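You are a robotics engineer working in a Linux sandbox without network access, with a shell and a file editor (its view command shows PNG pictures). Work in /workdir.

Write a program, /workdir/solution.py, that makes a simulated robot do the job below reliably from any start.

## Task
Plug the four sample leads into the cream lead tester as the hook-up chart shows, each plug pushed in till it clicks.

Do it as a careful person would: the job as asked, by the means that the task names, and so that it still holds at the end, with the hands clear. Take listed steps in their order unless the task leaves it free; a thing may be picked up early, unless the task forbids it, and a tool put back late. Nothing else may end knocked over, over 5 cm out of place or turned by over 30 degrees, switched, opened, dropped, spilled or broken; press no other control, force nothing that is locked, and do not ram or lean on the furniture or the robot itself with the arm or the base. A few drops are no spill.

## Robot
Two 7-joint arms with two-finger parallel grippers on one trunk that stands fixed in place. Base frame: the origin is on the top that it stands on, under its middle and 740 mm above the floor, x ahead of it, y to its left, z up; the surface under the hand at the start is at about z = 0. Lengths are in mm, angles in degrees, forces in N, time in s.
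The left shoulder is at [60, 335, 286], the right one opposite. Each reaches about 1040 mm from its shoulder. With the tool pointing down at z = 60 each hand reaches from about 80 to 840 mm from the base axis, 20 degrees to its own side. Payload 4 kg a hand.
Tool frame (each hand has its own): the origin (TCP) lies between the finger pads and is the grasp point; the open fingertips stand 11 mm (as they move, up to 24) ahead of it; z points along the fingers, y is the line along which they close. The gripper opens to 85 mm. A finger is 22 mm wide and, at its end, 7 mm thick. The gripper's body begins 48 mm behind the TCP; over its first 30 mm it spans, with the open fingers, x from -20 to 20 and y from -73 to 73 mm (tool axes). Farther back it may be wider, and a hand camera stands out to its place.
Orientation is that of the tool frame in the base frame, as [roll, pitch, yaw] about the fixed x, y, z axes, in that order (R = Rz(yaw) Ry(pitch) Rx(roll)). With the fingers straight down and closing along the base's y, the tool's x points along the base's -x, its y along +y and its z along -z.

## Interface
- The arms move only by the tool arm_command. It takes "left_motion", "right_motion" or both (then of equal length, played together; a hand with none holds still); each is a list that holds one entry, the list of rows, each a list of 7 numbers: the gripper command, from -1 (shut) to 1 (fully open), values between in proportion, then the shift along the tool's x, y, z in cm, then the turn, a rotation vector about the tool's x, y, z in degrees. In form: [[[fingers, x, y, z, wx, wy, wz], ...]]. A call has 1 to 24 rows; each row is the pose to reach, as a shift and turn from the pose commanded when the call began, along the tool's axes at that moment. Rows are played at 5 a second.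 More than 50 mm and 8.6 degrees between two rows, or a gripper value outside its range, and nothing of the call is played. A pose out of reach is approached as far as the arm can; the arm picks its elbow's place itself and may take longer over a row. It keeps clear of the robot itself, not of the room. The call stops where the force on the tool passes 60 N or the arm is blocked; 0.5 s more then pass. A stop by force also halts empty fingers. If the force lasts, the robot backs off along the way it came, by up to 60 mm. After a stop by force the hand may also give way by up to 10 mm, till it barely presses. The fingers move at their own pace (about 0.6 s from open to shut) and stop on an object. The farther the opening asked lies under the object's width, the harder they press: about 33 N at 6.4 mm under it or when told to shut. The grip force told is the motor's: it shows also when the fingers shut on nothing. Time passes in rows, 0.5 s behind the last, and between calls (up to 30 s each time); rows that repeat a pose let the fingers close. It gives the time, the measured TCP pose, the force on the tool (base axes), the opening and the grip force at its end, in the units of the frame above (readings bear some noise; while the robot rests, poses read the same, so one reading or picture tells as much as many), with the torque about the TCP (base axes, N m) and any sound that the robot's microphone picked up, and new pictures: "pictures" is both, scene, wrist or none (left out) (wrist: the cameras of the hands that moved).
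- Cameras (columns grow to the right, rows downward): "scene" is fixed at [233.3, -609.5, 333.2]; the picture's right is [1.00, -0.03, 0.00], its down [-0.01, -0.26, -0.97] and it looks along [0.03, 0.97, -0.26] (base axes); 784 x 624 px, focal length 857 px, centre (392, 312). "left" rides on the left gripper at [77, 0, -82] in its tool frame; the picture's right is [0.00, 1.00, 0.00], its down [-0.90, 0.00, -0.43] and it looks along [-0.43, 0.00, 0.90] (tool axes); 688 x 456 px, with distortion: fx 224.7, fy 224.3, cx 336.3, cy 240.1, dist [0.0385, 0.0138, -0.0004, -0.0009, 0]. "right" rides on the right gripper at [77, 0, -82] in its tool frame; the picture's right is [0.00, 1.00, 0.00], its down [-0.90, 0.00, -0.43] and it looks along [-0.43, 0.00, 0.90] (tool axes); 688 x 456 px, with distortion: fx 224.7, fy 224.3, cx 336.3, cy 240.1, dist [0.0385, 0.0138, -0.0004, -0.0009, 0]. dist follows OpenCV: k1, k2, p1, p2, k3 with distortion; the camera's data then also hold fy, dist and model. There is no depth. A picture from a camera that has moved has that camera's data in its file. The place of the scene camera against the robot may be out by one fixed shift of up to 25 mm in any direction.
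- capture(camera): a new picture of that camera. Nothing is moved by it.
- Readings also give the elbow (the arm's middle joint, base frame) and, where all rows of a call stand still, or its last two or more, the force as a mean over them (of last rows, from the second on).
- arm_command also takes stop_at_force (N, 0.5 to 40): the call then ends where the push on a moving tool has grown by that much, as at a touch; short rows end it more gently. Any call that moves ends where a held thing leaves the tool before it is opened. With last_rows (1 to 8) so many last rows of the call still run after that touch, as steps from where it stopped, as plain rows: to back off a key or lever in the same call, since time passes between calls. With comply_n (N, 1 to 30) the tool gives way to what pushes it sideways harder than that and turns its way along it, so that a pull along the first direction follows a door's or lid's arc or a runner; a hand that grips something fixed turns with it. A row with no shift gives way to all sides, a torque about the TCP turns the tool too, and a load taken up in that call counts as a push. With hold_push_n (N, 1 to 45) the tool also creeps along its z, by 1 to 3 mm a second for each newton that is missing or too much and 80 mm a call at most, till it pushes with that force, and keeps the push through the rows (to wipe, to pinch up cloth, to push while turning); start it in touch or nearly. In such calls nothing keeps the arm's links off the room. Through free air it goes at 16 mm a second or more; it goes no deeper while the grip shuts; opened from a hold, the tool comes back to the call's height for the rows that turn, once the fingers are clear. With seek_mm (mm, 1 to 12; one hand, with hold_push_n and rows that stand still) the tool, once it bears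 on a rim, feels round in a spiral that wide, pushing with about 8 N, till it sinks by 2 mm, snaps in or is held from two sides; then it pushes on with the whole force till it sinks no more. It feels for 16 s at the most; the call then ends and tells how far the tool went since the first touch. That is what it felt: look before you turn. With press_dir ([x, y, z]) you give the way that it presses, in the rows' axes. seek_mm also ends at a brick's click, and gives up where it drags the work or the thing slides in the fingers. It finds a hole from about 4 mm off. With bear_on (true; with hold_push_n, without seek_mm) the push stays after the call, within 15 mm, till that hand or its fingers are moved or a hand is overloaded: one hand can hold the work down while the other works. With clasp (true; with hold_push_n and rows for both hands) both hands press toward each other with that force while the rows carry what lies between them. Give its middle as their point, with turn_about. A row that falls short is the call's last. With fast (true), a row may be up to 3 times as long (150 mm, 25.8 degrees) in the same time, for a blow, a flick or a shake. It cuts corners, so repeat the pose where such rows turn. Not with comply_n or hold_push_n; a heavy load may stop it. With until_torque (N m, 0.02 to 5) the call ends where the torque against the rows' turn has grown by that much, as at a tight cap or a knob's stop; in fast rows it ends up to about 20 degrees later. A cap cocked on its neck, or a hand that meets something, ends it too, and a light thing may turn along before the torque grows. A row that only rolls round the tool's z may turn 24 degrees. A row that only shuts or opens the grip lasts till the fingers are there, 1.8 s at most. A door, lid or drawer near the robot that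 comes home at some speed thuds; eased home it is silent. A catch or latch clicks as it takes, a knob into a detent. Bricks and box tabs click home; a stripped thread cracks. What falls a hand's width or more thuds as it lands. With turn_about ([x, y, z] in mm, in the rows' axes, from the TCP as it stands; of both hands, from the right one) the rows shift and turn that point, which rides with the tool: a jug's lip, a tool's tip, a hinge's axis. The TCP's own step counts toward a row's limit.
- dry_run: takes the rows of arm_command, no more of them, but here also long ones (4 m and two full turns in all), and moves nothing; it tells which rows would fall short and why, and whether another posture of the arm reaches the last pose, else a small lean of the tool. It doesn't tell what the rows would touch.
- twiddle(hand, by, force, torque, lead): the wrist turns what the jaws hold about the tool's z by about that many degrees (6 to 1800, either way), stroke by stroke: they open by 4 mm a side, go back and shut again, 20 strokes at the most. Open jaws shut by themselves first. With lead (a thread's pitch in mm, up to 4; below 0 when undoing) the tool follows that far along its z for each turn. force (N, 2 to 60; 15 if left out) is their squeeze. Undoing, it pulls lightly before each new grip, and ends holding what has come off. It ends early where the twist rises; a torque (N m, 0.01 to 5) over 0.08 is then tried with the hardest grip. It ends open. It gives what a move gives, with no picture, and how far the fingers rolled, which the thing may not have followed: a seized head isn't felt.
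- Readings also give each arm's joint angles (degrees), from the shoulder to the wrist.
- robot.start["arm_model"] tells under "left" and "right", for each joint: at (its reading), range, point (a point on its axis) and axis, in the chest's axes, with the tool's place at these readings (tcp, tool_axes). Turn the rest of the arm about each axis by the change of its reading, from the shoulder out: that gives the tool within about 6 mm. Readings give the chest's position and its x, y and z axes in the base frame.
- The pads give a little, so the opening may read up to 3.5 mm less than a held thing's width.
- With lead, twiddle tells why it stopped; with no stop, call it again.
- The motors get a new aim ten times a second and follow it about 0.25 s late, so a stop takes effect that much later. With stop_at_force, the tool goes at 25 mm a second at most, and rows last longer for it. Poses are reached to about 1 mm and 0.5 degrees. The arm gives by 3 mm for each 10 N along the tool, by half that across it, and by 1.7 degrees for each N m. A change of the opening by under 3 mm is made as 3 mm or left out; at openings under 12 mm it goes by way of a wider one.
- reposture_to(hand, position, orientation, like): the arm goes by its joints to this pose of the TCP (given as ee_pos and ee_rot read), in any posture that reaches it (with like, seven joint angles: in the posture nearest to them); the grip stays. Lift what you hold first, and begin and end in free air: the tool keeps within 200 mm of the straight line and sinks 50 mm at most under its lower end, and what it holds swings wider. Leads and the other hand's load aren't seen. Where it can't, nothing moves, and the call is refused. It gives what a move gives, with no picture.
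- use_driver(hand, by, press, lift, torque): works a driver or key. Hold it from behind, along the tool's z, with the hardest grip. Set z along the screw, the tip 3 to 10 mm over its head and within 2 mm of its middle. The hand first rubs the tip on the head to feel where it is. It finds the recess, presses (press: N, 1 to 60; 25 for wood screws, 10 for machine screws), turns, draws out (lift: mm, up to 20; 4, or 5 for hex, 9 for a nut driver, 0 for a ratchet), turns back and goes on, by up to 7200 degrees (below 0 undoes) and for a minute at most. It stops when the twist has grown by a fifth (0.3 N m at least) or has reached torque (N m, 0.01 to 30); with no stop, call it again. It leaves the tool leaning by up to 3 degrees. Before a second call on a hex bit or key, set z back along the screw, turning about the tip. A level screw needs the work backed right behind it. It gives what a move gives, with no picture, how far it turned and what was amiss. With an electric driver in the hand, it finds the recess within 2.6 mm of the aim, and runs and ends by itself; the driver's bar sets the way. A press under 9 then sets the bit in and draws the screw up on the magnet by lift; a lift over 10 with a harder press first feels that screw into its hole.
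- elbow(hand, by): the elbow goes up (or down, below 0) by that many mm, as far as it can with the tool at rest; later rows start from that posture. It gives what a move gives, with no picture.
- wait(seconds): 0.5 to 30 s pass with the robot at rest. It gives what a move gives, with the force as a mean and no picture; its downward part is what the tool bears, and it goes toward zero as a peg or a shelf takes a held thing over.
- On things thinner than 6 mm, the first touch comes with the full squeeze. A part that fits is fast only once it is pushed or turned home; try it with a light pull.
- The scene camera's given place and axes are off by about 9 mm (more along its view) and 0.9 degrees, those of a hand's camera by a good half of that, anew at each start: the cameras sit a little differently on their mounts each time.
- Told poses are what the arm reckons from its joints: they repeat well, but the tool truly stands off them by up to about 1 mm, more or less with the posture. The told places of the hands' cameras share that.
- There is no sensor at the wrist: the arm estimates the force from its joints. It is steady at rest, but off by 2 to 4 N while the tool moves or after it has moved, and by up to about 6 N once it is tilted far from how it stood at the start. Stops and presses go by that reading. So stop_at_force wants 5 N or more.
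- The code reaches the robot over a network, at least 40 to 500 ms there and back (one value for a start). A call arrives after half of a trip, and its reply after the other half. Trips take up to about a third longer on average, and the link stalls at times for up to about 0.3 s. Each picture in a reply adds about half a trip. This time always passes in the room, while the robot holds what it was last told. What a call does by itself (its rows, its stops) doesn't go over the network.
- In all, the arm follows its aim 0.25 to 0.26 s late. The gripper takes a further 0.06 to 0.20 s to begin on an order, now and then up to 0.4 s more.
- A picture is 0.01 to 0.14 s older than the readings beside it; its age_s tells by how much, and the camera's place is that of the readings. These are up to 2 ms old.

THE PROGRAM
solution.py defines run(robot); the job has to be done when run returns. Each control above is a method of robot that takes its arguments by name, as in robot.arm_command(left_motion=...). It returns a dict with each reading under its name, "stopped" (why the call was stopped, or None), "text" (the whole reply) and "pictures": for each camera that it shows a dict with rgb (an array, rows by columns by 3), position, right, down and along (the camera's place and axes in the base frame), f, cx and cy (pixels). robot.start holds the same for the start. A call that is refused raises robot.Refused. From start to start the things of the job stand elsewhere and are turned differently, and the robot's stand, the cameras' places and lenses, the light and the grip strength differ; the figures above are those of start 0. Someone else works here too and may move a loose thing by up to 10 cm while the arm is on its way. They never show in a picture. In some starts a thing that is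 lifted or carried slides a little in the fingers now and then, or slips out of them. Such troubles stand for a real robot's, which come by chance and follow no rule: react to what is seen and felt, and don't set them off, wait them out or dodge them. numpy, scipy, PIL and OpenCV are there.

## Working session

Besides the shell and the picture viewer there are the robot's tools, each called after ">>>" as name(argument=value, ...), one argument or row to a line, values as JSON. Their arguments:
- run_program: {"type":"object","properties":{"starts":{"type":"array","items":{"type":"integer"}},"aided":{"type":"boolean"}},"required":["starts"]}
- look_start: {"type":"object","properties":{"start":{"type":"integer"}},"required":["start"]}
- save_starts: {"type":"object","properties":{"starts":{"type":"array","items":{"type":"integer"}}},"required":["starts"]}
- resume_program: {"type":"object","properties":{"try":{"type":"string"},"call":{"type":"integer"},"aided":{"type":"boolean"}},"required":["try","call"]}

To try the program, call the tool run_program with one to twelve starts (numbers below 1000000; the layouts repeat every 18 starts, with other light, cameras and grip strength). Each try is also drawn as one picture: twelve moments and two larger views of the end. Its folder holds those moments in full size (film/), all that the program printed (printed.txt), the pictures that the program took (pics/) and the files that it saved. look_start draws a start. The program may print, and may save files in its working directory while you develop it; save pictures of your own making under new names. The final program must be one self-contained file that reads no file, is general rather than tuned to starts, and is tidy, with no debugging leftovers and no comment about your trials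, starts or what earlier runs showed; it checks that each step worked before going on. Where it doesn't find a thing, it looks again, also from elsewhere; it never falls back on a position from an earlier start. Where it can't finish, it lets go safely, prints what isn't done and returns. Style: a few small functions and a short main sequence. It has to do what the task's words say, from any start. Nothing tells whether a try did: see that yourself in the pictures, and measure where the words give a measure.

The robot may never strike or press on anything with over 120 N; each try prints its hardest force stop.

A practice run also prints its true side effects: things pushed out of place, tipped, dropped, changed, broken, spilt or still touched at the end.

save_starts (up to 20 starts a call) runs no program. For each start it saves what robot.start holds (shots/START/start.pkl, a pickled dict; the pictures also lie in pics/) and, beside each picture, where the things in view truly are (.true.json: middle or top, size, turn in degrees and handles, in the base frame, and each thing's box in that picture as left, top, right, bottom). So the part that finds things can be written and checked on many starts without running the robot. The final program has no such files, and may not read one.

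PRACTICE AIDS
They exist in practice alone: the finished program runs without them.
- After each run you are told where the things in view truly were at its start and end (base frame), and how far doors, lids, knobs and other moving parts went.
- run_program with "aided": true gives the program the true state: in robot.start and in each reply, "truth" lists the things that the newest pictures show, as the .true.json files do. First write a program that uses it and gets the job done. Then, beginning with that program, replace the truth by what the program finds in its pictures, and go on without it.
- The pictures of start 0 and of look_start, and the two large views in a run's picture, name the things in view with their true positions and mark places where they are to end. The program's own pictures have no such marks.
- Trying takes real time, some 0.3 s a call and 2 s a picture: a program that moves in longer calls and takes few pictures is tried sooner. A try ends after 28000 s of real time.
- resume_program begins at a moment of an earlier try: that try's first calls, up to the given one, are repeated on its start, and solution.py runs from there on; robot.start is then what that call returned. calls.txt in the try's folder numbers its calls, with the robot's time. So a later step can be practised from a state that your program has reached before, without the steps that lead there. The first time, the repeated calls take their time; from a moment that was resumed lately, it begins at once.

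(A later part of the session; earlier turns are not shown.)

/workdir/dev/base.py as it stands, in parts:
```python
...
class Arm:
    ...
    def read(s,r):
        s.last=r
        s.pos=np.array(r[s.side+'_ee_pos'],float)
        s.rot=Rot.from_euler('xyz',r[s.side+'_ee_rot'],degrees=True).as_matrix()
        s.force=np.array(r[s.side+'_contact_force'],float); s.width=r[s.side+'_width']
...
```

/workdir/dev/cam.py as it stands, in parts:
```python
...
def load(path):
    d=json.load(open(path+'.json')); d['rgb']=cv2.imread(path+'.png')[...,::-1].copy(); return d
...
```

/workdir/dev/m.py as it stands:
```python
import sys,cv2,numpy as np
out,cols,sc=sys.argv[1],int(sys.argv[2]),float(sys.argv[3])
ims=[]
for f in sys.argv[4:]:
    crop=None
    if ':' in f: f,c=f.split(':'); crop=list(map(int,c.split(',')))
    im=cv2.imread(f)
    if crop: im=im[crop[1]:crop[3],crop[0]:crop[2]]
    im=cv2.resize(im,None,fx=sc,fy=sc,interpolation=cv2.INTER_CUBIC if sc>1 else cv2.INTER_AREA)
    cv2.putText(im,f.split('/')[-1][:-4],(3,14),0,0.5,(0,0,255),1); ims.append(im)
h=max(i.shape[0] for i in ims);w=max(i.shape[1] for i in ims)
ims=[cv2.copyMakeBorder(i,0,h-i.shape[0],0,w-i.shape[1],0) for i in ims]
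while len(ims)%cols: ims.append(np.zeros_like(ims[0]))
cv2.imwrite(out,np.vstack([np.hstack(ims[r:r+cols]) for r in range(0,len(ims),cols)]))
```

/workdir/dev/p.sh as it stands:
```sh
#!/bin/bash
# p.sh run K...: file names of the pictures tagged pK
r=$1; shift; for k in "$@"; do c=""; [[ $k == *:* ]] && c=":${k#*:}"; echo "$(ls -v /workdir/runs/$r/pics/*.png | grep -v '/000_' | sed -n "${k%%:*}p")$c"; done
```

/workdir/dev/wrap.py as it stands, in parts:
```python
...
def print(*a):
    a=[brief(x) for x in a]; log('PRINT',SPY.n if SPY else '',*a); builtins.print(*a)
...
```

View /workdir/v/a.png

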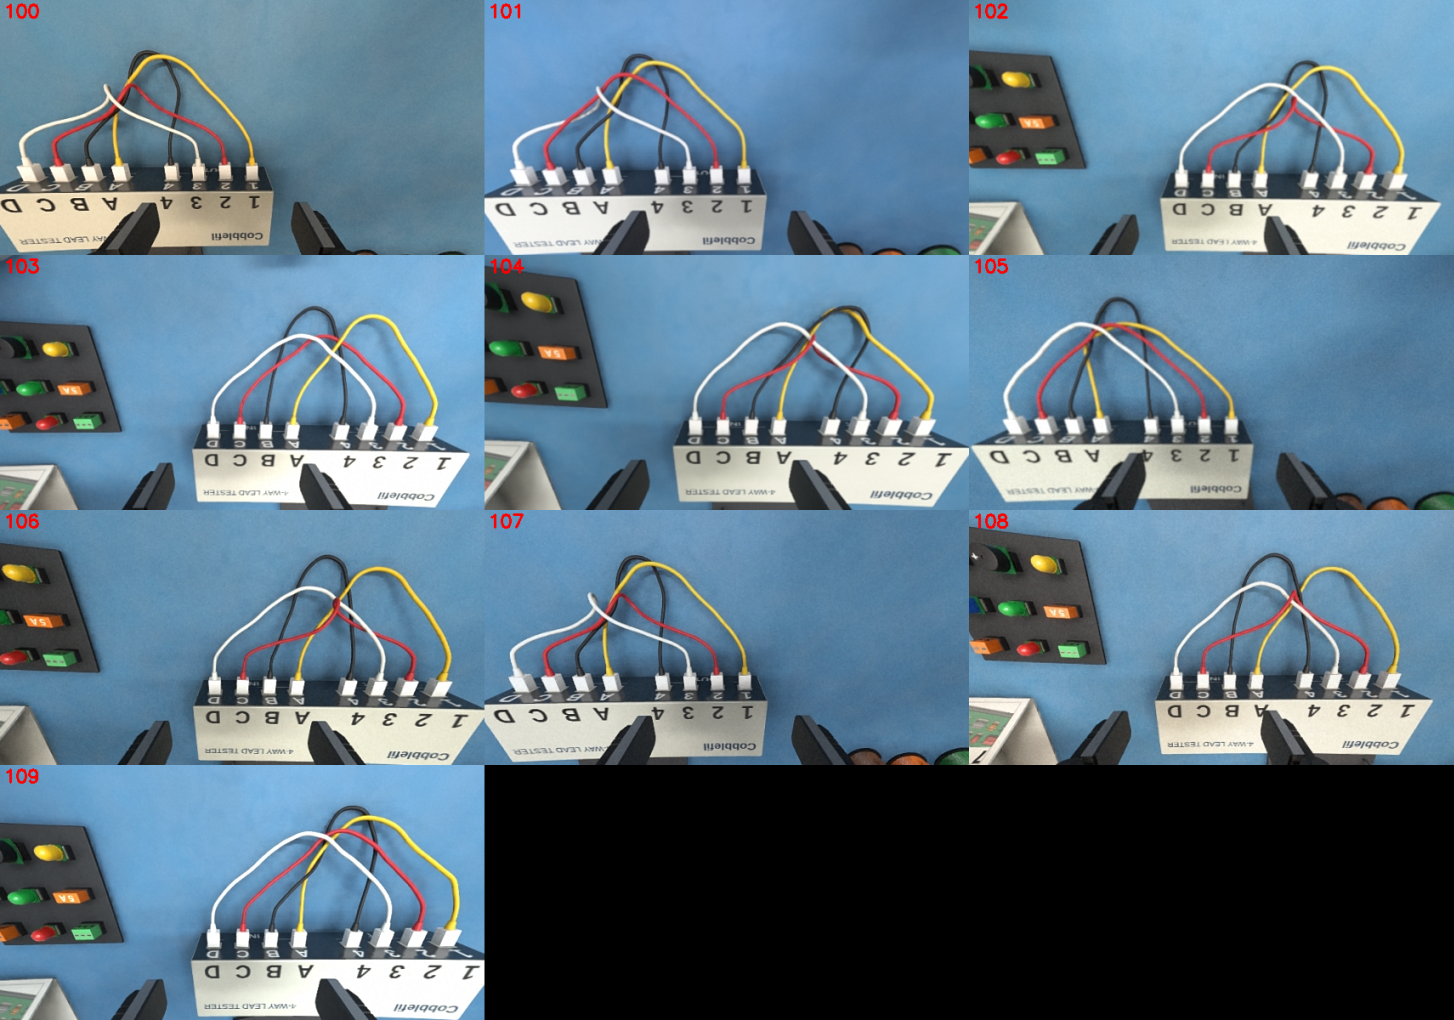

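>>> run_program(
  starts=[110,111,112,113,114,115,116,117,131,133,134,151],
)

```text
start 110: the program ran to its end; ended at 918 s after 347 calls; force stops 0; side effects: none; picture: runs/033_start110/film.png
truly, at the start (base frame, mm): red sample lead middle [146.0, 86.0, 3.0]; red lead plug middle [240.0, 64.0, 6.0], turned -116.0 degrees; red lead plug middle [220.0, 24.0, 6.0], turned -116.0 degrees; black sample lead middle [153.0, -74.0, 3.0]; black lead plug middle [247.0, -52.0, 6.0], turned -90.0 degrees; black lead plug middle [247.0, -96.0, 6.0], turned -90.0 degrees; yellow sample lead middle [130.0, -138.0, 3.0]; yellow lead plug middle [227.0, -142.0, 6.0], turned -105.0 degrees; yellow lead plug middle [215.0, -185.0, 6.0], turned -106.0 degrees; white sample lead middle [257.0, -332.0, 3.0]; white lead plug middle [349.0, -305.0, 6.0], turned -87.0 degrees; white lead plug middle [352.0, -349.0, 6.0], turned -87.0 degrees; hook-up chart middle [521.0, -161.0, 140.0], turned -91.0 degrees; cream lead tester middle [363.0, -103.0, 40.0], turned -93.0 degrees; red lamp board middle [283.0, -485.0, 24.0], turned -90.0 degrees; orange terminal block middle [283.0, -535.0, 20.0], turned -90.0 degrees
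truly, at the end (base frame, mm): red sample lead middle [232.0, -96.0, 31.0]; red lead plug middle [313.0, 5.0, 45.0], turned -92.0 degrees; red lead plug middle [301.0, -204.0, 45.0], turned -95.0 degrees; black sample lead middle [217.0, -111.0, 22.0]; black lead plug middle [309.0, -67.0, 45.0], turned -93.0 degrees; black lead plug middle [302.0, -168.0, 45.0], turned -94.0 degrees; yellow sample lead middle [226.0, -43.0, 29.0]; yellow lead plug middle [314.0, 40.0, 45.0], turned -92.0 degrees; yellow lead plug middle [304.0, -132.0, 45.0], turned -95.0 degrees; white sample lead middle [239.0, -132.0, 40.0]; white lead plug middle [299.0, -240.0, 45.0], turned -94.0 degrees; white lead plug middle [311.0, -31.0, 45.0], turned -93.0 degrees; orange terminal block middle [283.0, -535.0, 20.0], turned -90.0 degrees; red lamp board middle [283.0, -485.0, 24.0], turned -90.0 degrees; blue relay board middle [235.0, -535.0, 22.0], turned -90.0 degrees; green lamp board middle [235.0, -485.0, 24.0], turned -90.0 degrees
All four leads are plugged in.

start 111: the program ran to its end; ended at 848 s after 327 calls; force stops 0; side effects: none; picture: runs/033_start111/film.png
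truly, at the start (base frame, mm): red sample lead middle [290.0, 186.0, 3.0]; red lead plug middle [380.0, 223.0, 6.0], turned -81.0 degrees; red lead plug middle [387.0, 179.0, 6.0], turned -81.0 degrees; black sample lead middle [241.0, 82.0, 3.0]; black lead plug middle [335.0, 106.0, 6.0], turned -85.0 degrees; black lead plug middle [333.0, 75.0, 6.0], turned -81.0 degrees; yellow sample lead middle [274.0, 3.0, 3.0]; yellow lead plug middle [366.0, 21.0, 6.0], turned -94.0 degrees; yellow lead plug middle [370.0, -23.0, 6.0], turned -93.0 degrees; white sample lead middle [255.0, -87.0, 3.0]; white lead plug middle [351.0, -85.0, 6.0], turned -102.0 degrees; white lead plug middle [342.0, -128.0, 6.0], turned -102.0 degrees; cream lead tester middle [471.0, 15.0, 40.0], turned -90.0 degrees; green terminal block middle [383.0, -285.0, 20.0], turned -90.0 degrees; hook-up chart middle [648.0, 73.0, 140.0], turned -93.0 degrees; orange fuse carrier middle [335.0, -285.0, 20.0], turned -90.0 degrees
truly, at the end (base frame, mm): red sample lead middle [349.0, 15.0, 40.0]; red lead plug middle [414.0, -89.0, 45.0], turned -90.0 degrees; red lead plug middle [415.0, 120.0, 45.0], turned -88.0 degrees; black sample lead middle [326.0, -3.0, 23.0]; black lead plug middle [415.0, 48.0, 45.0], turned -89.0 degrees; black lead plug middle [415.0, -53.0, 45.0], turned -90.0 degrees; yellow sample lead middle [333.0, 65.0, 26.0]; yellow lead plug middle [415.0, 156.0, 45.0], turned -88.0 degrees; yellow lead plug middle [415.0, -17.0, 45.0], turned -92.0 degrees; white sample lead middle [339.0, -21.0, 32.0]; white lead plug middle [415.0, 84.0, 45.0], turned -89.0 degrees; white lead plug middle [415.0, -125.0, 45.0], turned -91.0 degrees; leaflet middle [569.0, -590.0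, 133.0], turned -90.0 degrees; green controller board middle [310.0, -590.0, 16.0], turned -90.0 degrees; blue relay board middle [335.0, -385.0, 22.0], turned -90.0 degrees; blue relay board middle [287.0, -385.0, 22.0], turned -90.0 degrees
All four leads are plugged in.

start 112: the program ran to its end; ended at 878 s after 354 calls; force stops 0; side effects: none; picture: runs/033_start112/film.png
truly, at the start (base frame, mm): red sample lead middle [167.0, 160.0, 3.0]; red lead plug middle [263.0, 175.0, 6.0], turned -94.0 degrees; red lead plug middle [259.0, 131.0, 6.0], turned -94.0 degrees; black sample lead middle [169.0, 53.0, 3.0]; black lead plug middle [263.0, 73.0, 6.0], turned -91.0 degrees; black lead plug middle [262.0, 29.0, 6.0], turned -91.0 degrees; yellow sample lead middle [200.0, -61.0, 3.0]; yellow lead plug middle [296.0, -51.0, 6.0], turned -97.0 degrees; yellow lead plug middle [291.0, -95.0, 6.0], turned -97.0 degrees; white sample lead middle [183.0, -219.0, 3.0]; white lead plug middle [248.0, -148.0, 6.0], turned -56.0 degrees; white lead plug middle [273.0, -184.0, 6.0], turned -56.0 degrees; hook-up chart middle [538.0, 33.0, 140.0], turned -93.0 degrees; cream lead tester middle [393.0, -20.0, 40.0], turned -91.0 degrees; green terminal block middle [333.0, -335.0, 20.0], turned -90.0 degrees; brown wire reel middle [570.0, 354.0, 25.0], turned -90.0 degrees
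truly, at the end (base frame, mm): red sample lead middle [274.0, -18.0, 42.0]; red lead plug middle [335.0, -123.0, 45.0], turned -94.0 degrees; red lead plug middle [340.0, 85.0, 45.0], turned -89.0 degrees; black sample lead middle [249.0, -46.0, 28.0]; black lead plug middle [339.0, 14.0, 45.0], turned -91.0 degrees; black lead plug middle [337.0, -88.0, 45.0], turned -91.0 degrees; yellow sample lead middle [257.0, 34.0, 25.0]; yellow lead plug middle [341.0, 122.0, 45.0], turned -90.0 degrees; yellow lead plug middle [337.0, -52.0, 45.0], turned -92.0 degrees; white sample lead middle [263.0, -49.0, 30.0]; white lead plug middle [338.0, 49.0, 45.0], turned -89.0 degrees; white lead plug middle [335.0, -160.0, 45.0], turned -91.0 degrees; leaflet middle [519.0, -640.0, 133.0], turned -90.0 degrees; orange terminal block middle [333.0, -435.0, 20.0], turned -90.0 degrees; blue relay board middle [285.0, -435.0, 22.0], turned -90.0 degrees; blue relay board middle [237.0, -435.0, 22.0], turned -90.0 degrees
All four leads are plugged in.

start 113: the program ran to its end; ended at 1127 s after 441 calls; force stops 0; side effects: none; picture: runs/033_start113/film.png
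truly, at the start (base frame, mm): red sample lead middle [194.0, 173.0, 3.0]; red lead plug middle [265.0, 238.0, 6.0], turned -61.0 degrees; red lead plug middle [287.0, 200.0, 6.0], turned -61.0 degrees; black sample lead middle [260.0, 78.0, 4.0]; black lead plug middle [333.0, 142.0, 6.0], turned -61.0 degrees; black lead plug middle [351.0, 103.0, 6.0], turned -61.0 degrees; yellow sample lead middle [257.0, 23.0, 4.0]; yellow lead plug middle [347.0, 51.0, 6.0], turned -86.0 degrees; yellow lead plug middle [354.0, 14.0, 6.0], turned -83.0 degrees; white sample lead middle [277.0, -104.0, 3.0]; white lead plug middle [357.0, -51.0, 6.0], turned -69.0 degrees; white lead plug middle [372.0, -92.0, 6.0], turned -69.0 degrees; brown wire reel middle [620.0, 454.0, 25.0], turned -90.0 degrees; orange wire reel middle [632.0, 532.0, 25.0], turned -90.0 degrees; cream lead tester middle [450.0, 120.0, 40.0], turned -92.0 degrees; hook-up chart middle [612.0, 147.0, 140.0], turned -94.0 degrees
truly, at the end (base frame, mm): red sample lead middle [319.0, 126.0, 31.0]; red lead plug middle [398.0, 226.0, 45.0], turned -90.0 degrees; red lead plug middle [390.0, 18.0, 45.0], turned -94.0 degrees; black sample lead middle [309.0, 97.0, 21.0]; black lead plug middle [396.0, 155.0, 45.0], turned -91.0 degrees; black lead plug middle [391.0, 54.0, 45.0], turned -94.0 degrees; yellow sample lead middle [313.0, 179.0, 27.0]; yellow lead plug middle [400.0, 262.0, 45.0], turned -90.0 degrees; yellow lead plug middle [393.0, 89.0, 45.0], turned -93.0 degrees; white sample lead middle [317.0, 85.0, 34.0]; white lead plug middle [397.0, 191.0, 45.0], turned -91.0 degrees; white lead plug middle [389.0, -19.0, 45.0], turned -93.0 degrees; leaflet middle [569.0, -540.0, 133.0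], turned -90.0 degrees; green controller board middle [310.0, -540.0, 16.0], turned -90.0 degrees; blue relay board middle [335.0, -335.0, 22.0], turned -90.0 degrees; blue relay board middle [287.0, -335.0, 22.0], turned -90.0 degrees
All four leads are plugged in.

start 114: the program ran to its end; ended at 839 s after 343 calls; force stops 0; side effects: none; picture: runs/033_start114/film.png
truly, at the start (base frame, mm): red sample lead middle [221.0, 230.0, 3.0]; red lead plug middle [317.0, 226.0, 6.0], turned -105.0 degrees; red lead plug middle [306.0, 184.0, 6.0], turned -105.0 degrees; black sample lead middle [229.0, 135.0, 3.0]; black lead plug middle [324.0, 118.0, 6.0], turned -113.0 degrees; black lead plug middle [307.0, 77.0, 6.0], turned -113.0 degrees; yellow sample lead middle [155.0, 13.0, 3.0]; yellow lead plug middle [247.0, 44.0, 6.0], turned -84.0 degrees; yellow lead plug middle [251.0, 0.0, 6.0], turned -84.0 degrees; white sample lead middle [209.0, -80.0, 3.0]; white lead plug middle [305.0, -79.0, 6.0], turned -102.0 degrees; white lead plug middle [296.0, -122.0, 6.0], turned -102.0 degrees; cream lead tester middle [420.0, 20.0, 40.0], turned -88.0 degrees; hook-up chart middle [585.0, 102.0, 140.0], turned -99.0 degrees; brown wire reel middle [570.0, 404.0, 25.0], turned -90.0 degrees; green terminal block middle [333.0, -285.0, 20.0], turned -90.0 degrees
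truly, at the end (base frame, mm): red sample lead middle [299.0, 15.0, 38.0]; red lead plug middle [368.0, -87.0, 45.0], turned -88.0 degrees; red lead plug middle [361.0, 123.0, 45.0], turned -86.0 degrees; black sample lead middle [282.0, 19.0, 25.0]; black lead plug middle [363.0, 51.0, 45.0], turned -89.0 degrees; black lead plug middle [367.0, -50.0, 45.0], turned -89.0 degrees; yellow sample lead middle [280.0, 61.0, 28.0]; yellow lead plug middle [359.0, 158.0, 45.0], turned -85.0 degrees; yellow lead plug middle [366.0, -15.0, 44.0], turned -88.0 degrees; white sample lead middle [289.0, -21.0, 33.0]; white lead plug middle [362.0, 87.0, 45.0], turned -87.0 degrees; white lead plug middle [368.0, -122.0, 45.0], turned -90.0 degrees; leaflet middle [519.0, -590.0, 133.0], turned -90.0 degrees; green controller board middle [260.0, -590.0, 16.0], turned -90.0 degrees; orange terminal block middle [333.0, -385.0, 20.0], turned -90.0 degrees; blue relay board middle [285.0, -385.0, 22.0], turned -90.0 degrees
All four leads are plugged in.

start 115: the program ran to its end; ended at 969 s after 380 calls; force stops 0; side effects: none; picture: runs/033_start115/film.png
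truly, at the start (base frame, mm): red sample lead middle [371.0, 184.0, 3.0]; red lead plug middle [449.0, 240.0, 6.0], turned -67.0 degrees; red lead plug middle [466.0, 200.0, 6.0], turned -67.0 degrees; black sample lead middle [252.0, 79.0, 3.0]; black lead plug middle [348.0, 90.0, 6.0], turned -96.0 degrees; black lead plug middle [343.0, 47.0, 6.0], turned -96.0 degrees; yellow sample lead middle [257.0, -33.0, 7.0]; yellow lead plug middle [354.0, -30.0, 6.0], turned -104.0 degrees; yellow lead plug middle [343.0, -72.0, 6.0], turned -104.0 degrees; white sample lead middle [169.0, -79.0, 3.0]; white lead plug middle [264.0, -62.0, 6.0], turned -93.0 degrees; white lead plug middle [262.0, -106.0, 6.0], turned -93.0 degrees; cream lead tester middle [459.0, -49.0, 40.0], turned -87.0 degrees; green terminal block middle [383.0, -335.0, 20.0], turned -90.0 degrees; hook-up chart middle [599.0, 26.0, 140.0], turned -88.0 degrees; orange fuse carrier middle [335.0, -335.0, 20.0], turned -90.0 degrees
truly, at the end (base frame, mm): red sample lead middle [335.0, -54.0, 36.0]; red lead plug middle [407.0, -156.0, 45.0], turned -87.0 degrees; red lead plug middle [399.0, 53.0, 45.0], turned -86.0 degrees; black sample lead middle [316.0, -79.0, 25.0]; black lead plug middle [401.0, -18.0, 45.0], turned -88.0 degrees; black lead plug middle [406.0, -121.0, 45.0], turned -87.0 degrees; yellow sample lead middle [320.0, -2.0, 25.0]; yellow lead plug middle [398.0, 89.0, 45.0], turned -87.0 degrees; yellow lead plug middle [405.0, -84.0, 45.0], turned -88.0 degrees; white sample lead middle [330.0, -94.0, 29.0]; white lead plug middle [400.0, 17.0, 45.0], turned -85.0 degrees; white lead plug middle [410.0, -192.0, 45.0], turned -89.0 degrees; blue relay board middle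 [335.0, -435.0, 22.0], turned -90.0 degrees; blue relay board middle [287.0, -435.0, 22.0], turned -90.0 degrees; orange terminal block middle [383.0, -435.0, 20.0], turned -90.0 degrees; leaflet middle [569.0, -640.0, 133.0], turned -90.0 degrees
All four leads are plugged in.

start 116: the program ran to its end; ended at 982 s after 384 calls; force stops 0; side effects: none; picture: runs/033_start116/film.png
truly, at the start (base frame, mm): red sample lead middle [232.0, 28.0, 3.0]; red lead plug middle [297.0, 99.0, 6.0], turned -56.0 degrees; red lead plug middle [322.0, 62.0, 6.0], turned -56.0 degrees; black sample lead middle [223.0, -58.0, 6.0]; black lead plug middle [300.0, 5.0, 6.0], turned -63.0 degrees; black lead plug middle [317.0, -45.0, 7.0], turned -67.0 degrees; yellow sample lead middle [252.0, -72.0, 4.0]; yellow lead plug middle [348.0, -87.0, 6.0], turned -111.0 degrees; yellow lead plug middle [330.0, -127.0, 6.0], turned -114.0 degrees; white sample lead middle [228.0, -276.0, 3.0]; white lead plug middle [305.0, -218.0, 6.0], turned -66.0 degrees; white lead plug middle [323.0, -258.0, 6.0], turned -66.0 degrees; green terminal block middle [383.0, -385.0, 20.0], turned -90.0 degrees; red lamp board middle [383.0, -435.0, 24.0], turned -90.0 degrees; orange fuse carrier middle [335.0, -385.0, 20.0], turned -90.0 degrees; green lamp board middle [335.0, -435.0, 24.0], turned -90.0 degrees
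truly, at the end (base frame, mm): red sample lead middle [318.0, -50.0, 31.0]; red lead plug middle [391.0, 55.0, 45.0], turned -87.0 degrees; red lead plug middle [395.0, -154.0, 45.0], turned -90.0 degrees; black sample lead middle [304.0, -70.0, 22.0]; black lead plug middle [392.0, -17.0, 44.0], turned -88.0 degrees; black lead plug middle [394.0, -118.0, 45.0], turned -89.0 degrees; yellow sample lead middle [320.0, 6.0, 39.0]; yellow lead plug middle [390.0, 91.0, 45.0], turned 92.0 degrees; yellow lead plug middle [393.0, -82.0, 45.0], turned 88.0 degrees; white sample lead middle [318.0, -88.0, 33.0]; white lead plug middle [391.0, 19.0, 45.0], turned -87.0 degrees; white lead plug middle [396.0, -190.0, 45.0], turned -89.0 degrees; blue relay board middle [335.0, -485.0, 22.0], turned -90.0 degrees; blue relay board middle [287.0, -485.0, 22.0], turned -90.0 degrees; orange terminal block middle [383.0, -485.0, 20.0], turned -90.0 degrees; green lamp board middle [335.0, -435.0, 24.0], turned -90.0 degrees
All four leads are plugged in.

start 117: the program ran to its end; ended at 1547 s after 552 calls; force stops 0; side effects: none; picture: runs/033_start117/film.png
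truly, at the start (base frame, mm): red sample lead middle [191.0, 74.0, 3.0]; red lead plug middle [284.0, 100.0, 6.0], turned -87.0 degrees; red lead plug middle [286.0, 56.0, 6.0], turned -87.0 degrees; black sample lead middle [280.0, 26.0, 3.0]; black lead plug middle [376.0, 47.0, 6.0], turned -96.0 degrees; black lead plug middle [372.0, 4.0, 6.0], turned -96.0 degrees; yellow sample lead middle [229.0, -93.0, 3.0]; yellow lead plug middle [325.0, -104.0, 6.0], turned -110.0 degrees; yellow lead plug middle [310.0, -145.0, 6.0], turned -110.0 degrees; white sample lead middle [312.0, -230.0, 3.0]; white lead plug middle [408.0, -233.0, 6.0], turned -105.0 degrees; white lead plug middle [397.0, -276.0, 6.0], turned -105.0 degrees; hook-up chart middle [592.0, 46.0, 140.0], turned -90.0 degrees; cream lead tester middle [464.0, -38.0, 40.0], turned -91.0 degrees; green terminal block middle [383.0, -385.0, 20.0], turned -90.0 degrees; orange fuse carrier middle [335.0, -385.0, 20.0], turned -90.0 degrees
truly, at the end (base frame, mm): red sample lead middle [357.0, -53.0, 42.0]; red lead plug middle [406.0, -142.0, 45.0], turned -93.0 degrees; red lead plug middle [408.0, 66.0, 45.0], turned -87.0 degrees; black sample lead middle [323.0, -42.0, 24.0]; black lead plug middle [408.0, -5.0, 45.0], turned -91.0 degrees; black lead plug middle [407.0, -106.0, 45.0], turned -92.0 degrees; yellow sample lead middle [326.0, 6.0, 30.0]; yellow lead plug middle [409.0, 103.0, 45.0], turned -88.0 degrees; yellow lead plug middle [408.0, -71.0, 45.0], turned -90.0 degrees; white sample lead middle [345.0, -72.0, 35.0]; white lead plug middle [407.0, -179.0, 45.0], turned -91.0 degrees; white lead plug middle [409.0, 31.0, 45.0], turned -90.0 degrees; blue relay board middle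 [335.0, -485.0, 22.0], turned -90.0 degrees; blue relay board middle [287.0, -485.0, 22.0], turned -90.0 degrees; orange terminal block middle [383.0, -485.0, 20.0], turned -90.0 degrees; green lamp board middle [335.0, -435.0, 24.0], turned -90.0 degrees
the plug was pushed all the way without a click
the right hand did not get to its place (out of reach)
All four leads are plugged in.

start 131: the program ran to its end; ended at 1081 s after 430 calls; force stops 0; side effects: none; picture: runs/033_start131/film.png
truly, at the start (base frame, mm): red sample lead middle [194.0, 173.0, 3.0]; red lead plug middle [265.0, 238.0, 6.0], turned -61.0 degrees; red lead plug middle [287.0, 200.0, 6.0], turned -61.0 degrees; black sample lead middle [260.0, 78.0, 4.0]; black lead plug middle [333.0, 142.0, 6.0], turned -61.0 degrees; black lead plug middle [351.0, 103.0, 6.0], turned -61.0 degrees; yellow sample lead middle [257.0, 23.0, 4.0]; yellow lead plug middle [347.0, 51.0, 6.0], turned -86.0 degrees; yellow lead plug middle [354.0, 14.0, 6.0], turned -83.0 degrees; white sample lead middle [277.0, -104.0, 3.0]; white lead plug middle [357.0, -51.0, 6.0], turned -69.0 degrees; white lead plug middle [372.0, -92.0, 6.0], turned -69.0 degrees; hook-up chart middle [612.0, 147.0, 140.0], turned -94.0 degrees; brown wire reel middle [620.0, 454.0, 25.0], turned -90.0 degrees; cream lead tester middle [450.0, 120.0, 40.0], turned -92.0 degrees; green terminal block middle [383.0, -235.0, 20.0], turned -90.0 degrees
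truly, at the end (base frame, mm): red sample lead middle [320.0, 130.0, 32.0]; red lead plug middle [399.0, 227.0, 45.0], turned -92.0 degrees; red lead plug middle [390.0, 18.0, 45.0], turned -93.0 degrees; black sample lead middle [308.0, 99.0, 22.0]; black lead plug middle [396.0, 155.0, 45.0], turned -92.0 degrees; black lead plug middle [391.0, 54.0, 45.0], turned -94.0 degrees; yellow sample lead middle [322.0, 152.0, 31.0]; yellow lead plug middle [400.0, 263.0, 45.0], turned -91.0 degrees; yellow lead plug middle [393.0, 89.0, 44.0], turned -92.0 degrees; white sample lead middle [317.0, 89.0, 35.0]; white lead plug middle [397.0, 191.0, 45.0], turned -91.0 degrees; white lead plug middle [389.0, -19.0, 45.0], turned -92.0 degrees; leaflet middle [569.0, -540.0, 133.0], turned -90.0 degrees; green controller board middle [310.0, -540.0, 16.0], turned -90.0 degrees; blue relay board middle [335.0, -335.0, 22.0], turned -90.0 degrees; blue relay board middle [287.0, -335.0, 22.0], turned -90.0 degrees
the right hand did not get to its place (stopped in row 9 (right hand): the force on the tool changed by as much as was asked; the commanded pose now lies on the row's line, as far along as the tool got)
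the left hand did not get to its place (stopped in row 10 (left hand): the force on the tool changed by as much as was asked; the commanded pose now lies on the row's line, as far along as the tool got)
All four leads are plugged in.

start 133: the program ran to its end; ended at 965 s after 375 calls; force stops 0; side effects: none; picture: runs/033_start133/film.png
truly, at the start (base frame, mm): red sample lead middle [371.0, 184.0, 3.0]; red lead plug middle [449.0, 240.0, 6.0], turned -67.0 degrees; red lead plug middle [466.0, 200.0, 6.0], turned -67.0 degrees; black sample lead middle [252.0, 79.0, 3.0]; black lead plug middle [348.0, 90.0, 6.0], turned -96.0 degrees; black lead plug middle [343.0, 47.0, 6.0], turned -96.0 degrees; yellow sample lead middle [257.0, -33.0, 7.0]; yellow lead plug middle [354.0, -30.0, 6.0], turned -104.0 degrees; yellow lead plug middle [343.0, -72.0, 6.0], turned -104.0 degrees; white sample lead middle [169.0, -79.0, 3.0]; white lead plug middle [264.0, -62.0, 6.0], turned -93.0 degrees; white lead plug middle [262.0, -106.0, 6.0], turned -93.0 degrees; hook-up chart middle [599.0, 26.0, 140.0], turned -88.0 degrees; cream lead tester middle [459.0, -49.0, 40.0], turned -87.0 degrees; green terminal block middle [383.0, -335.0, 20.0], turned -90.0 degrees; orange fuse carrier middle [335.0, -335.0, 20.0], turned -90.0 degrees
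truly, at the end (base frame, mm): red sample lead middle [336.0, -54.0, 35.0]; red lead plug middle [409.0, -156.0, 45.0], turned -88.0 degrees; red lead plug middle [399.0, 53.0, 45.0], turned -86.0 degrees; black sample lead middle [317.0, -79.0, 26.0]; black lead plug middle [403.0, -18.0, 45.0], turned -87.0 degrees; black lead plug middle [407.0, -120.0, 45.0], turned -87.0 degrees; yellow sample lead middle [319.0, -1.0, 24.0]; yellow lead plug middle [398.0, 89.0, 45.0], turned -87.0 degrees; yellow lead plug middle [404.0, -84.0, 44.0], turned -90.0 degrees; white sample lead middle [331.0, -94.0, 29.0]; white lead plug middle [401.0, 17.0, 45.0], turned -86.0 degrees; white lead plug middle [410.0, -192.0, 45.0], turned -89.0 degrees; blue relay board middle [335.0, -435.0, 22.0], turned -90.0 degrees; blue relay board middle [287.0, -435.0, 22.0], turned -90.0 degrees; orange terminal block middle [383.0, -435.0, 20.0], turned -90.0 degrees; green controller board middle [310.0, -640.0, 16.0], turned -90.0 degrees
All four leads are plugged in.

start 134: the program ran to its end; ended at 1188 s after 445 calls; force stops 0; side effects: none; picture: runs/033_start134/film.png
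truly, at the start (base frame, mm): red sample lead middle [232.0, 28.0, 3.0]; red lead plug middle [297.0, 99.0, 6.0], turned -56.0 degrees; red lead plug middle [322.0, 62.0, 6.0], turned -56.0 degrees; black sample lead middle [223.0, -58.0, 6.0]; black lead plug middle [300.0, 5.0, 6.0], turned -63.0 degrees; black lead plug middle [317.0, -45.0, 7.0], turned -67.0 degrees; yellow sample lead middle [252.0, -72.0, 4.0]; yellow lead plug middle [348.0, -87.0, 6.0], turned -111.0 degrees; yellow lead plug middle [330.0, -127.0, 6.0], turned -114.0 degrees; white sample lead middle [228.0, -276.0, 3.0]; white lead plug middle [305.0, -218.0, 6.0], turned -66.0 degrees; white lead plug middle [323.0, -258.0, 6.0], turned -66.0 degrees; cream lead tester middle [448.0, -48.0, 40.0], turned -89.0 degrees; hook-up chart middle [603.0, -118.0, 140.0], turned -81.0 degrees; green terminal block middle [383.0, -385.0, 20.0], turned -90.0 degrees; orange fuse carrier middle [335.0, -385.0, 20.0], turned -90.0 degrees
truly, at the end (base frame, mm): red sample lead middle [318.0, -49.0, 33.0]; red lead plug middle [391.0, 55.0, 45.0], turned -88.0 degrees; red lead plug middle [395.0, -154.0, 45.0], turned -90.0 degrees; black sample lead middle [304.0, -68.0, 23.0]; black lead plug middle [392.0, -17.0, 45.0], turned -89.0 degrees; black lead plug middle [394.0, -118.0, 45.0], turned -90.0 degrees; yellow sample lead middle [308.0, -1.0, 31.0]; yellow lead plug middle [393.0, -82.0, 45.0], turned 91.0 degrees; yellow lead plug middle [390.0, 91.0, 45.0], turned 93.0 degrees; white sample lead middle [318.0, -87.0, 35.0]; white lead plug middle [392.0, 19.0, 45.0], turned -88.0 degrees; white lead plug middle [396.0, -190.0, 46.0], turned -89.0 degrees; blue relay board middle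 [335.0, -485.0, 22.0], turned -90.0 degrees; blue relay board middle [287.0, -485.0, 22.0], turned -90.0 degrees; orange terminal block middle [383.0, -485.0, 20.0], turned -90.0 degrees; green lamp board middle [335.0, -435.0, 24.0], turned -90.0 degrees
All four leads are plugged in.

start 151: the program ran to its end; ended at 1039 s after 371 calls; force stops 0; side effects: none; picture: runs/033_start151/film.png
truly, at the start (base frame, mm): red sample lead middle [371.0, 183.0, 3.0]; red lead plug middle [449.0, 240.0, 6.0], turned -67.0 degrees; red lead plug middle [466.0, 200.0, 6.0], turned -67.0 degrees; black sample lead middle [252.0, 78.0, 3.0]; black lead plug middle [348.0, 90.0, 6.0], turned -96.0 degrees; black lead plug middle [343.0, 47.0, 6.0], turned -96.0 degrees; yellow sample lead middle [257.0, -33.0, 7.0]; yellow lead plug middle [354.0, -30.0, 6.0], turned -104.0 degrees; yellow lead plug middle [343.0, -73.0, 6.0], turned -104.0 degrees; white sample lead middle [169.0, -79.0, 3.0]; white lead plug middle [264.0, -62.0, 6.0], turned -93.0 degrees; white lead plug middle [262.0, -106.0, 6.0], turned -93.0 degrees; cream lead tester middle [459.0, -49.0, 40.0], turned -87.0 degrees; hook-up chart middle [599.0, 25.0, 140.0], turned -88.0 degrees; green terminal block middle [383.0, -335.0, 20.0], turned -90.0 degrees; orange fuse carrier middle [335.0, -335.0, 20.0], turned -90.0 degrees
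truly, at the end (base frame, mm): red sample lead middle [336.0, -55.0, 36.0]; red lead plug middle [409.0, -156.0, 45.0], turned -88.0 degrees; red lead plug middle [399.0, 53.0, 45.0], turned -85.0 degrees; black sample lead middle [317.0, -79.0, 26.0]; black lead plug middle [402.0, -19.0, 45.0], turned -87.0 degrees; black lead plug middle [407.0, -121.0, 45.0], turned -87.0 degrees; yellow sample lead middle [320.0, -2.0, 25.0]; yellow lead plug middle [398.0, 89.0, 45.0], turned -87.0 degrees; yellow lead plug middle [405.0, -84.0, 45.0], turned -88.0 degrees; white sample lead middle [331.0, -94.0, 29.0]; white lead plug middle [401.0, 17.0, 45.0], turned -86.0 degrees; white lead plug middle [410.0, -192.0, 45.0], turned -89.0 degrees; blue relay board middle [335.0, -435.0, 22.0], turned -90.0 degrees; blue relay board middle [287.0, -435.0, 22.0], turned -90.0 degrees; orange terminal block middle [383.0, -435.0, 20.0], turned -90.0 degrees; leaflet middle [569.0, -640.0, 133.0], turned -90.0 degrees
All four leads are plugged in.
```

```bash
cd /workdir; python3 - <<'E'
import cv2,glob,numpy as np
ims=[]
for d in sorted(glob.glob('runs/033_*')):
    im=cv2.imread(sorted(glob.glob(d+'/pics/*.png'),key=lambda f:int(f.split('/')[-1].split('_')[0]))[-2])[40:340,60:630].copy()
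    cv2.putText(im,d[-3:],(4,20),0,.7,(0,0,255),2); ims.append(im)
cv2.imwrite('v/a.png',cv2.resize(np.vstack([np.hstack(ims[i:i+3]) for i in range(0,12,3)]),None,fx=.85,fy=.85,interpolation=cv2.INTER_AREA))
import json
for run in ('032_start104','033_start117','033_start131'):
    F=sorted([f for f in glob.glob(f'runs/{run}/pics/*.json') if '/000_' not in f and 'true' not in f],key=lambda f:int(f.split('/')[-1].split('_')[0]))
    s=''
    for i,f in enumerate(F):
        z=json.load(open(f))['position'][2]
        s+= f' A{i+1}' if z<165 else f' S{i+1}' if z>260 and i>14 and json.load(open(F[i-1]))['position'][2]<260 else ''
    print(run,s)
E
```

```text
032_start104  A21 S22 A28 S29 S35 S41 S47 A53 S54 A60 S61 A67 S68 A74 S75 S81 A87 S88 A94 S95
033_start117  A21 S22 A28 S29 A35 S36 A42 S43 A49 A50 S51 S57 S63 S69 S79 A85 S86 S92 S98 A104 S105 S111 S117 A123 S124 A130 S131
033_start131  A21 S22 A28 S29 A35 A36 S37 S46 S52 A58 S59 S65 S71 A77 S78 A84 S85 A91 S92 A98 S99
```

View /workdir/v/a.png

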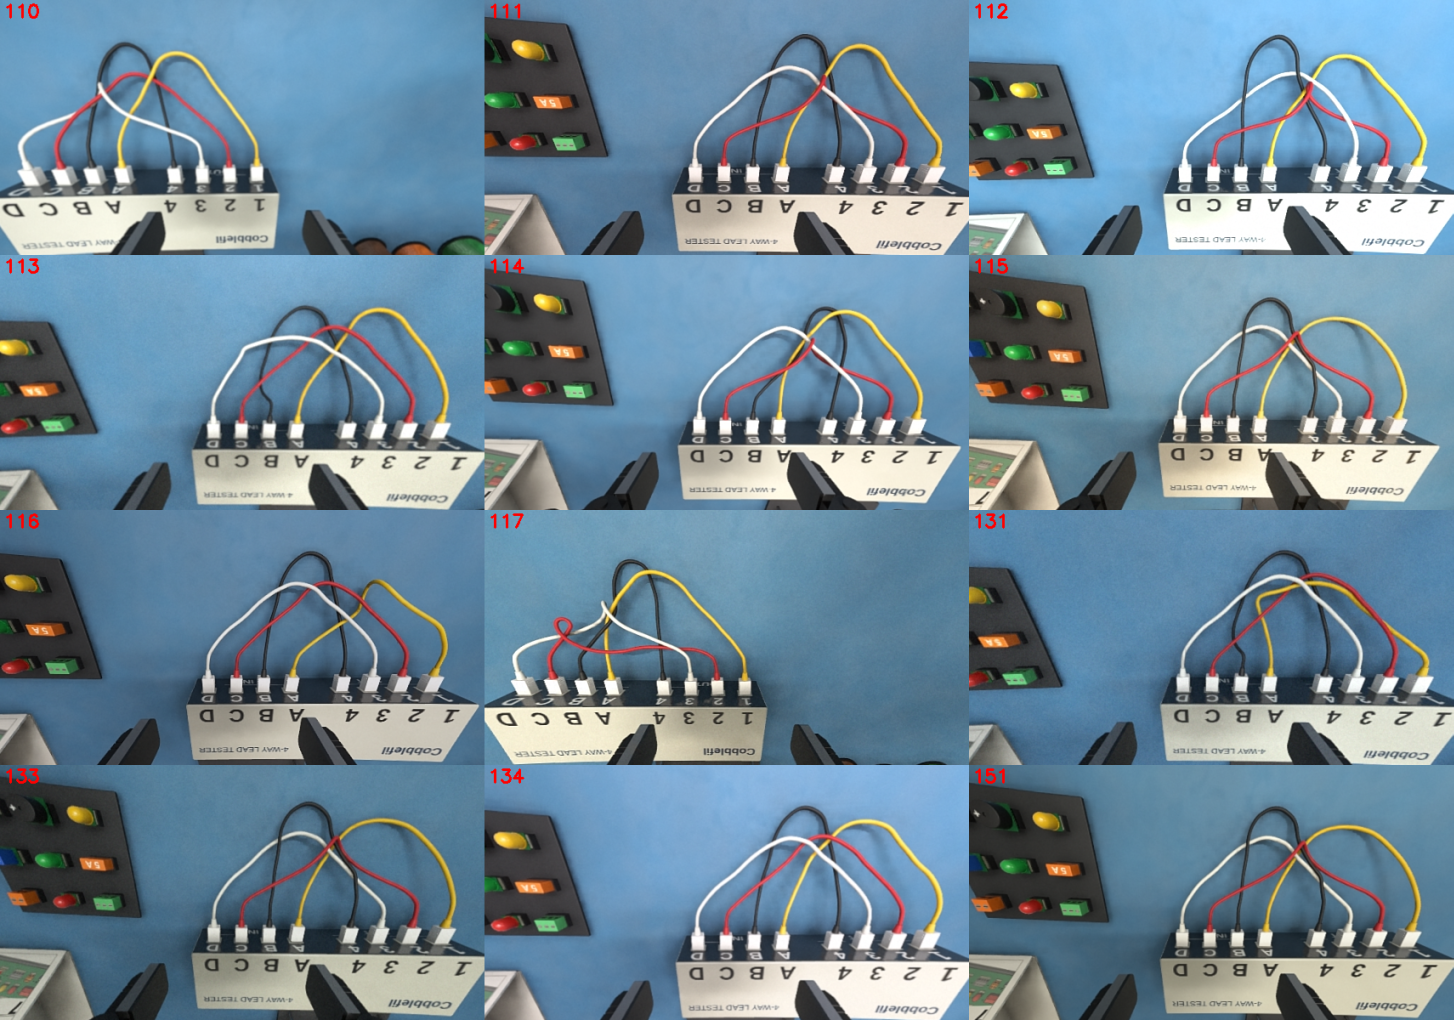

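```bash
cd /workdir && python3 dev/m.py v/a.png 4 0.55 $(dev/p.sh 033_start117 43 49 50 51 57 63 69 79 85 86 105 117) $(dev/p.sh 033_start131 35 36 37 46 52 59 65 71)
```

```text
(no output)
```

View /workdir/v/a.png

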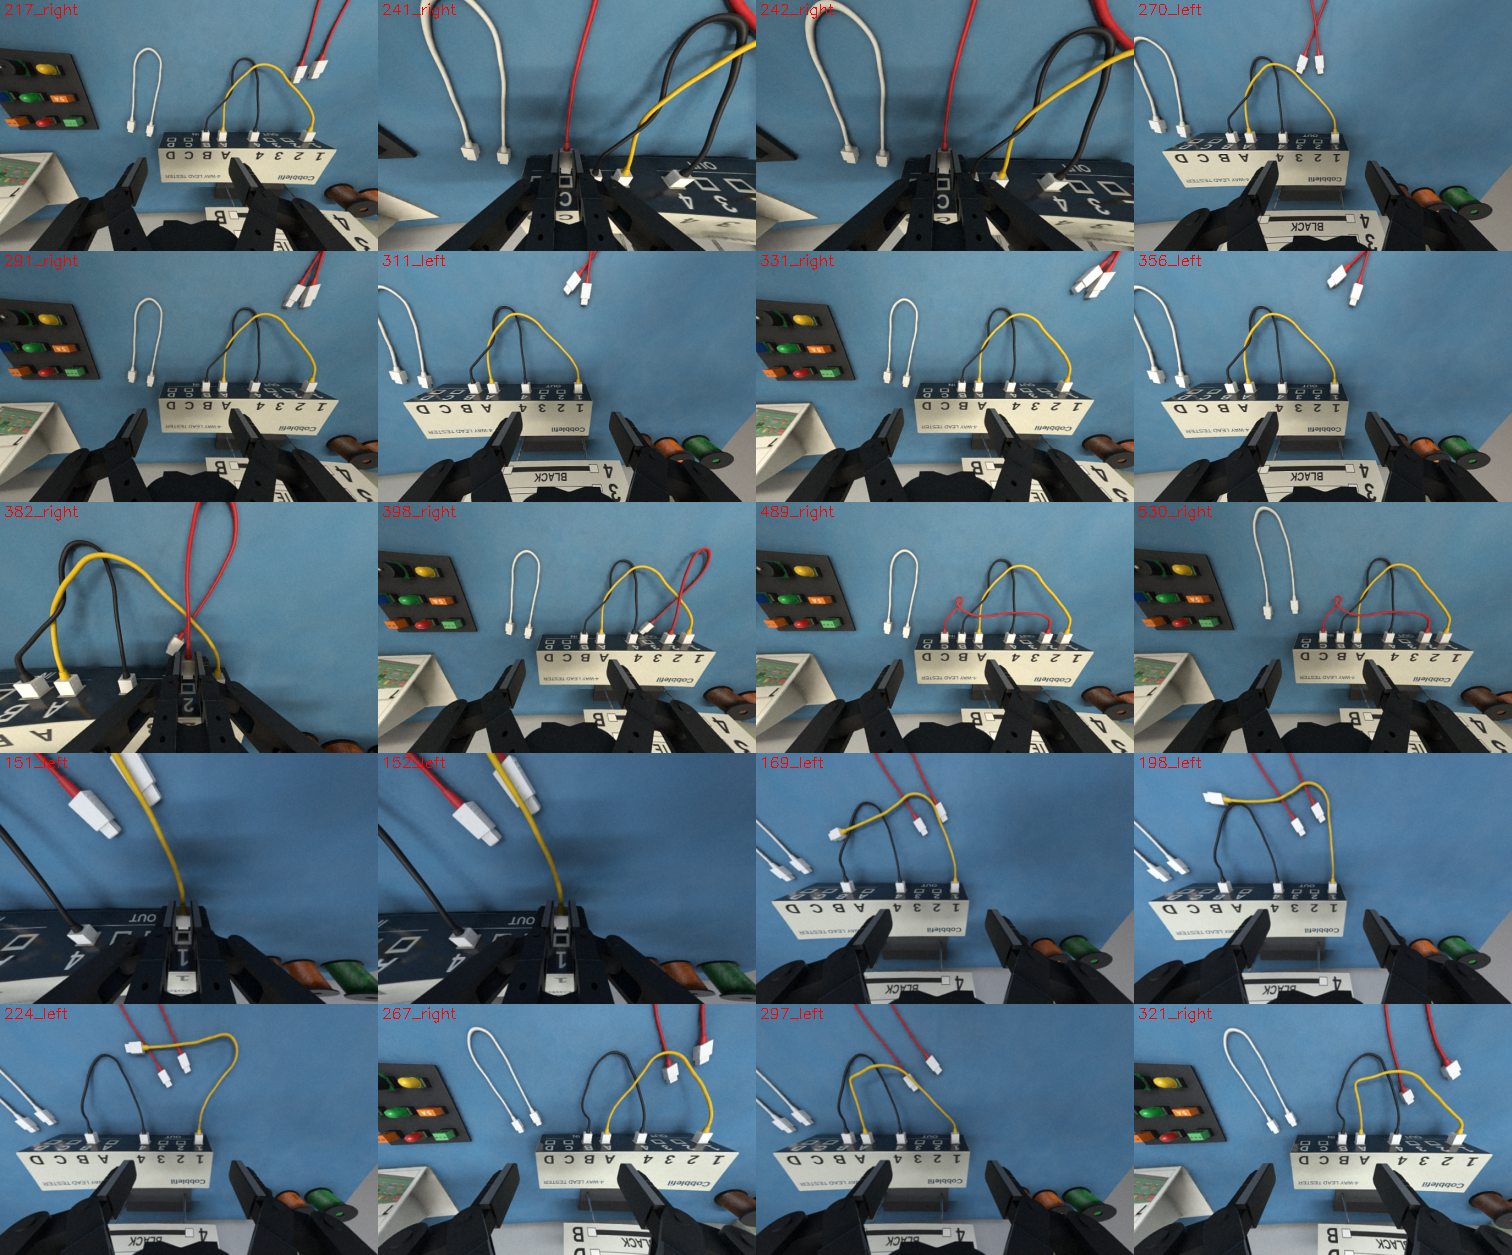

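```bash
cd /workdir && md5sum solution.py && wc -l solution.py && python3 -c "import ast;ast.parse(open('solution.py').read());print('parses')" && grep -nE "open\(|pickle|truth|imwrite|imread|\.save\(|np\.load" solution.py || echo "no file access / truth use"
```

```text
fcce7ba8204c4a4e839741411cb856c9  solution.py
1367 solution.py
parses
no file access / truth use
```

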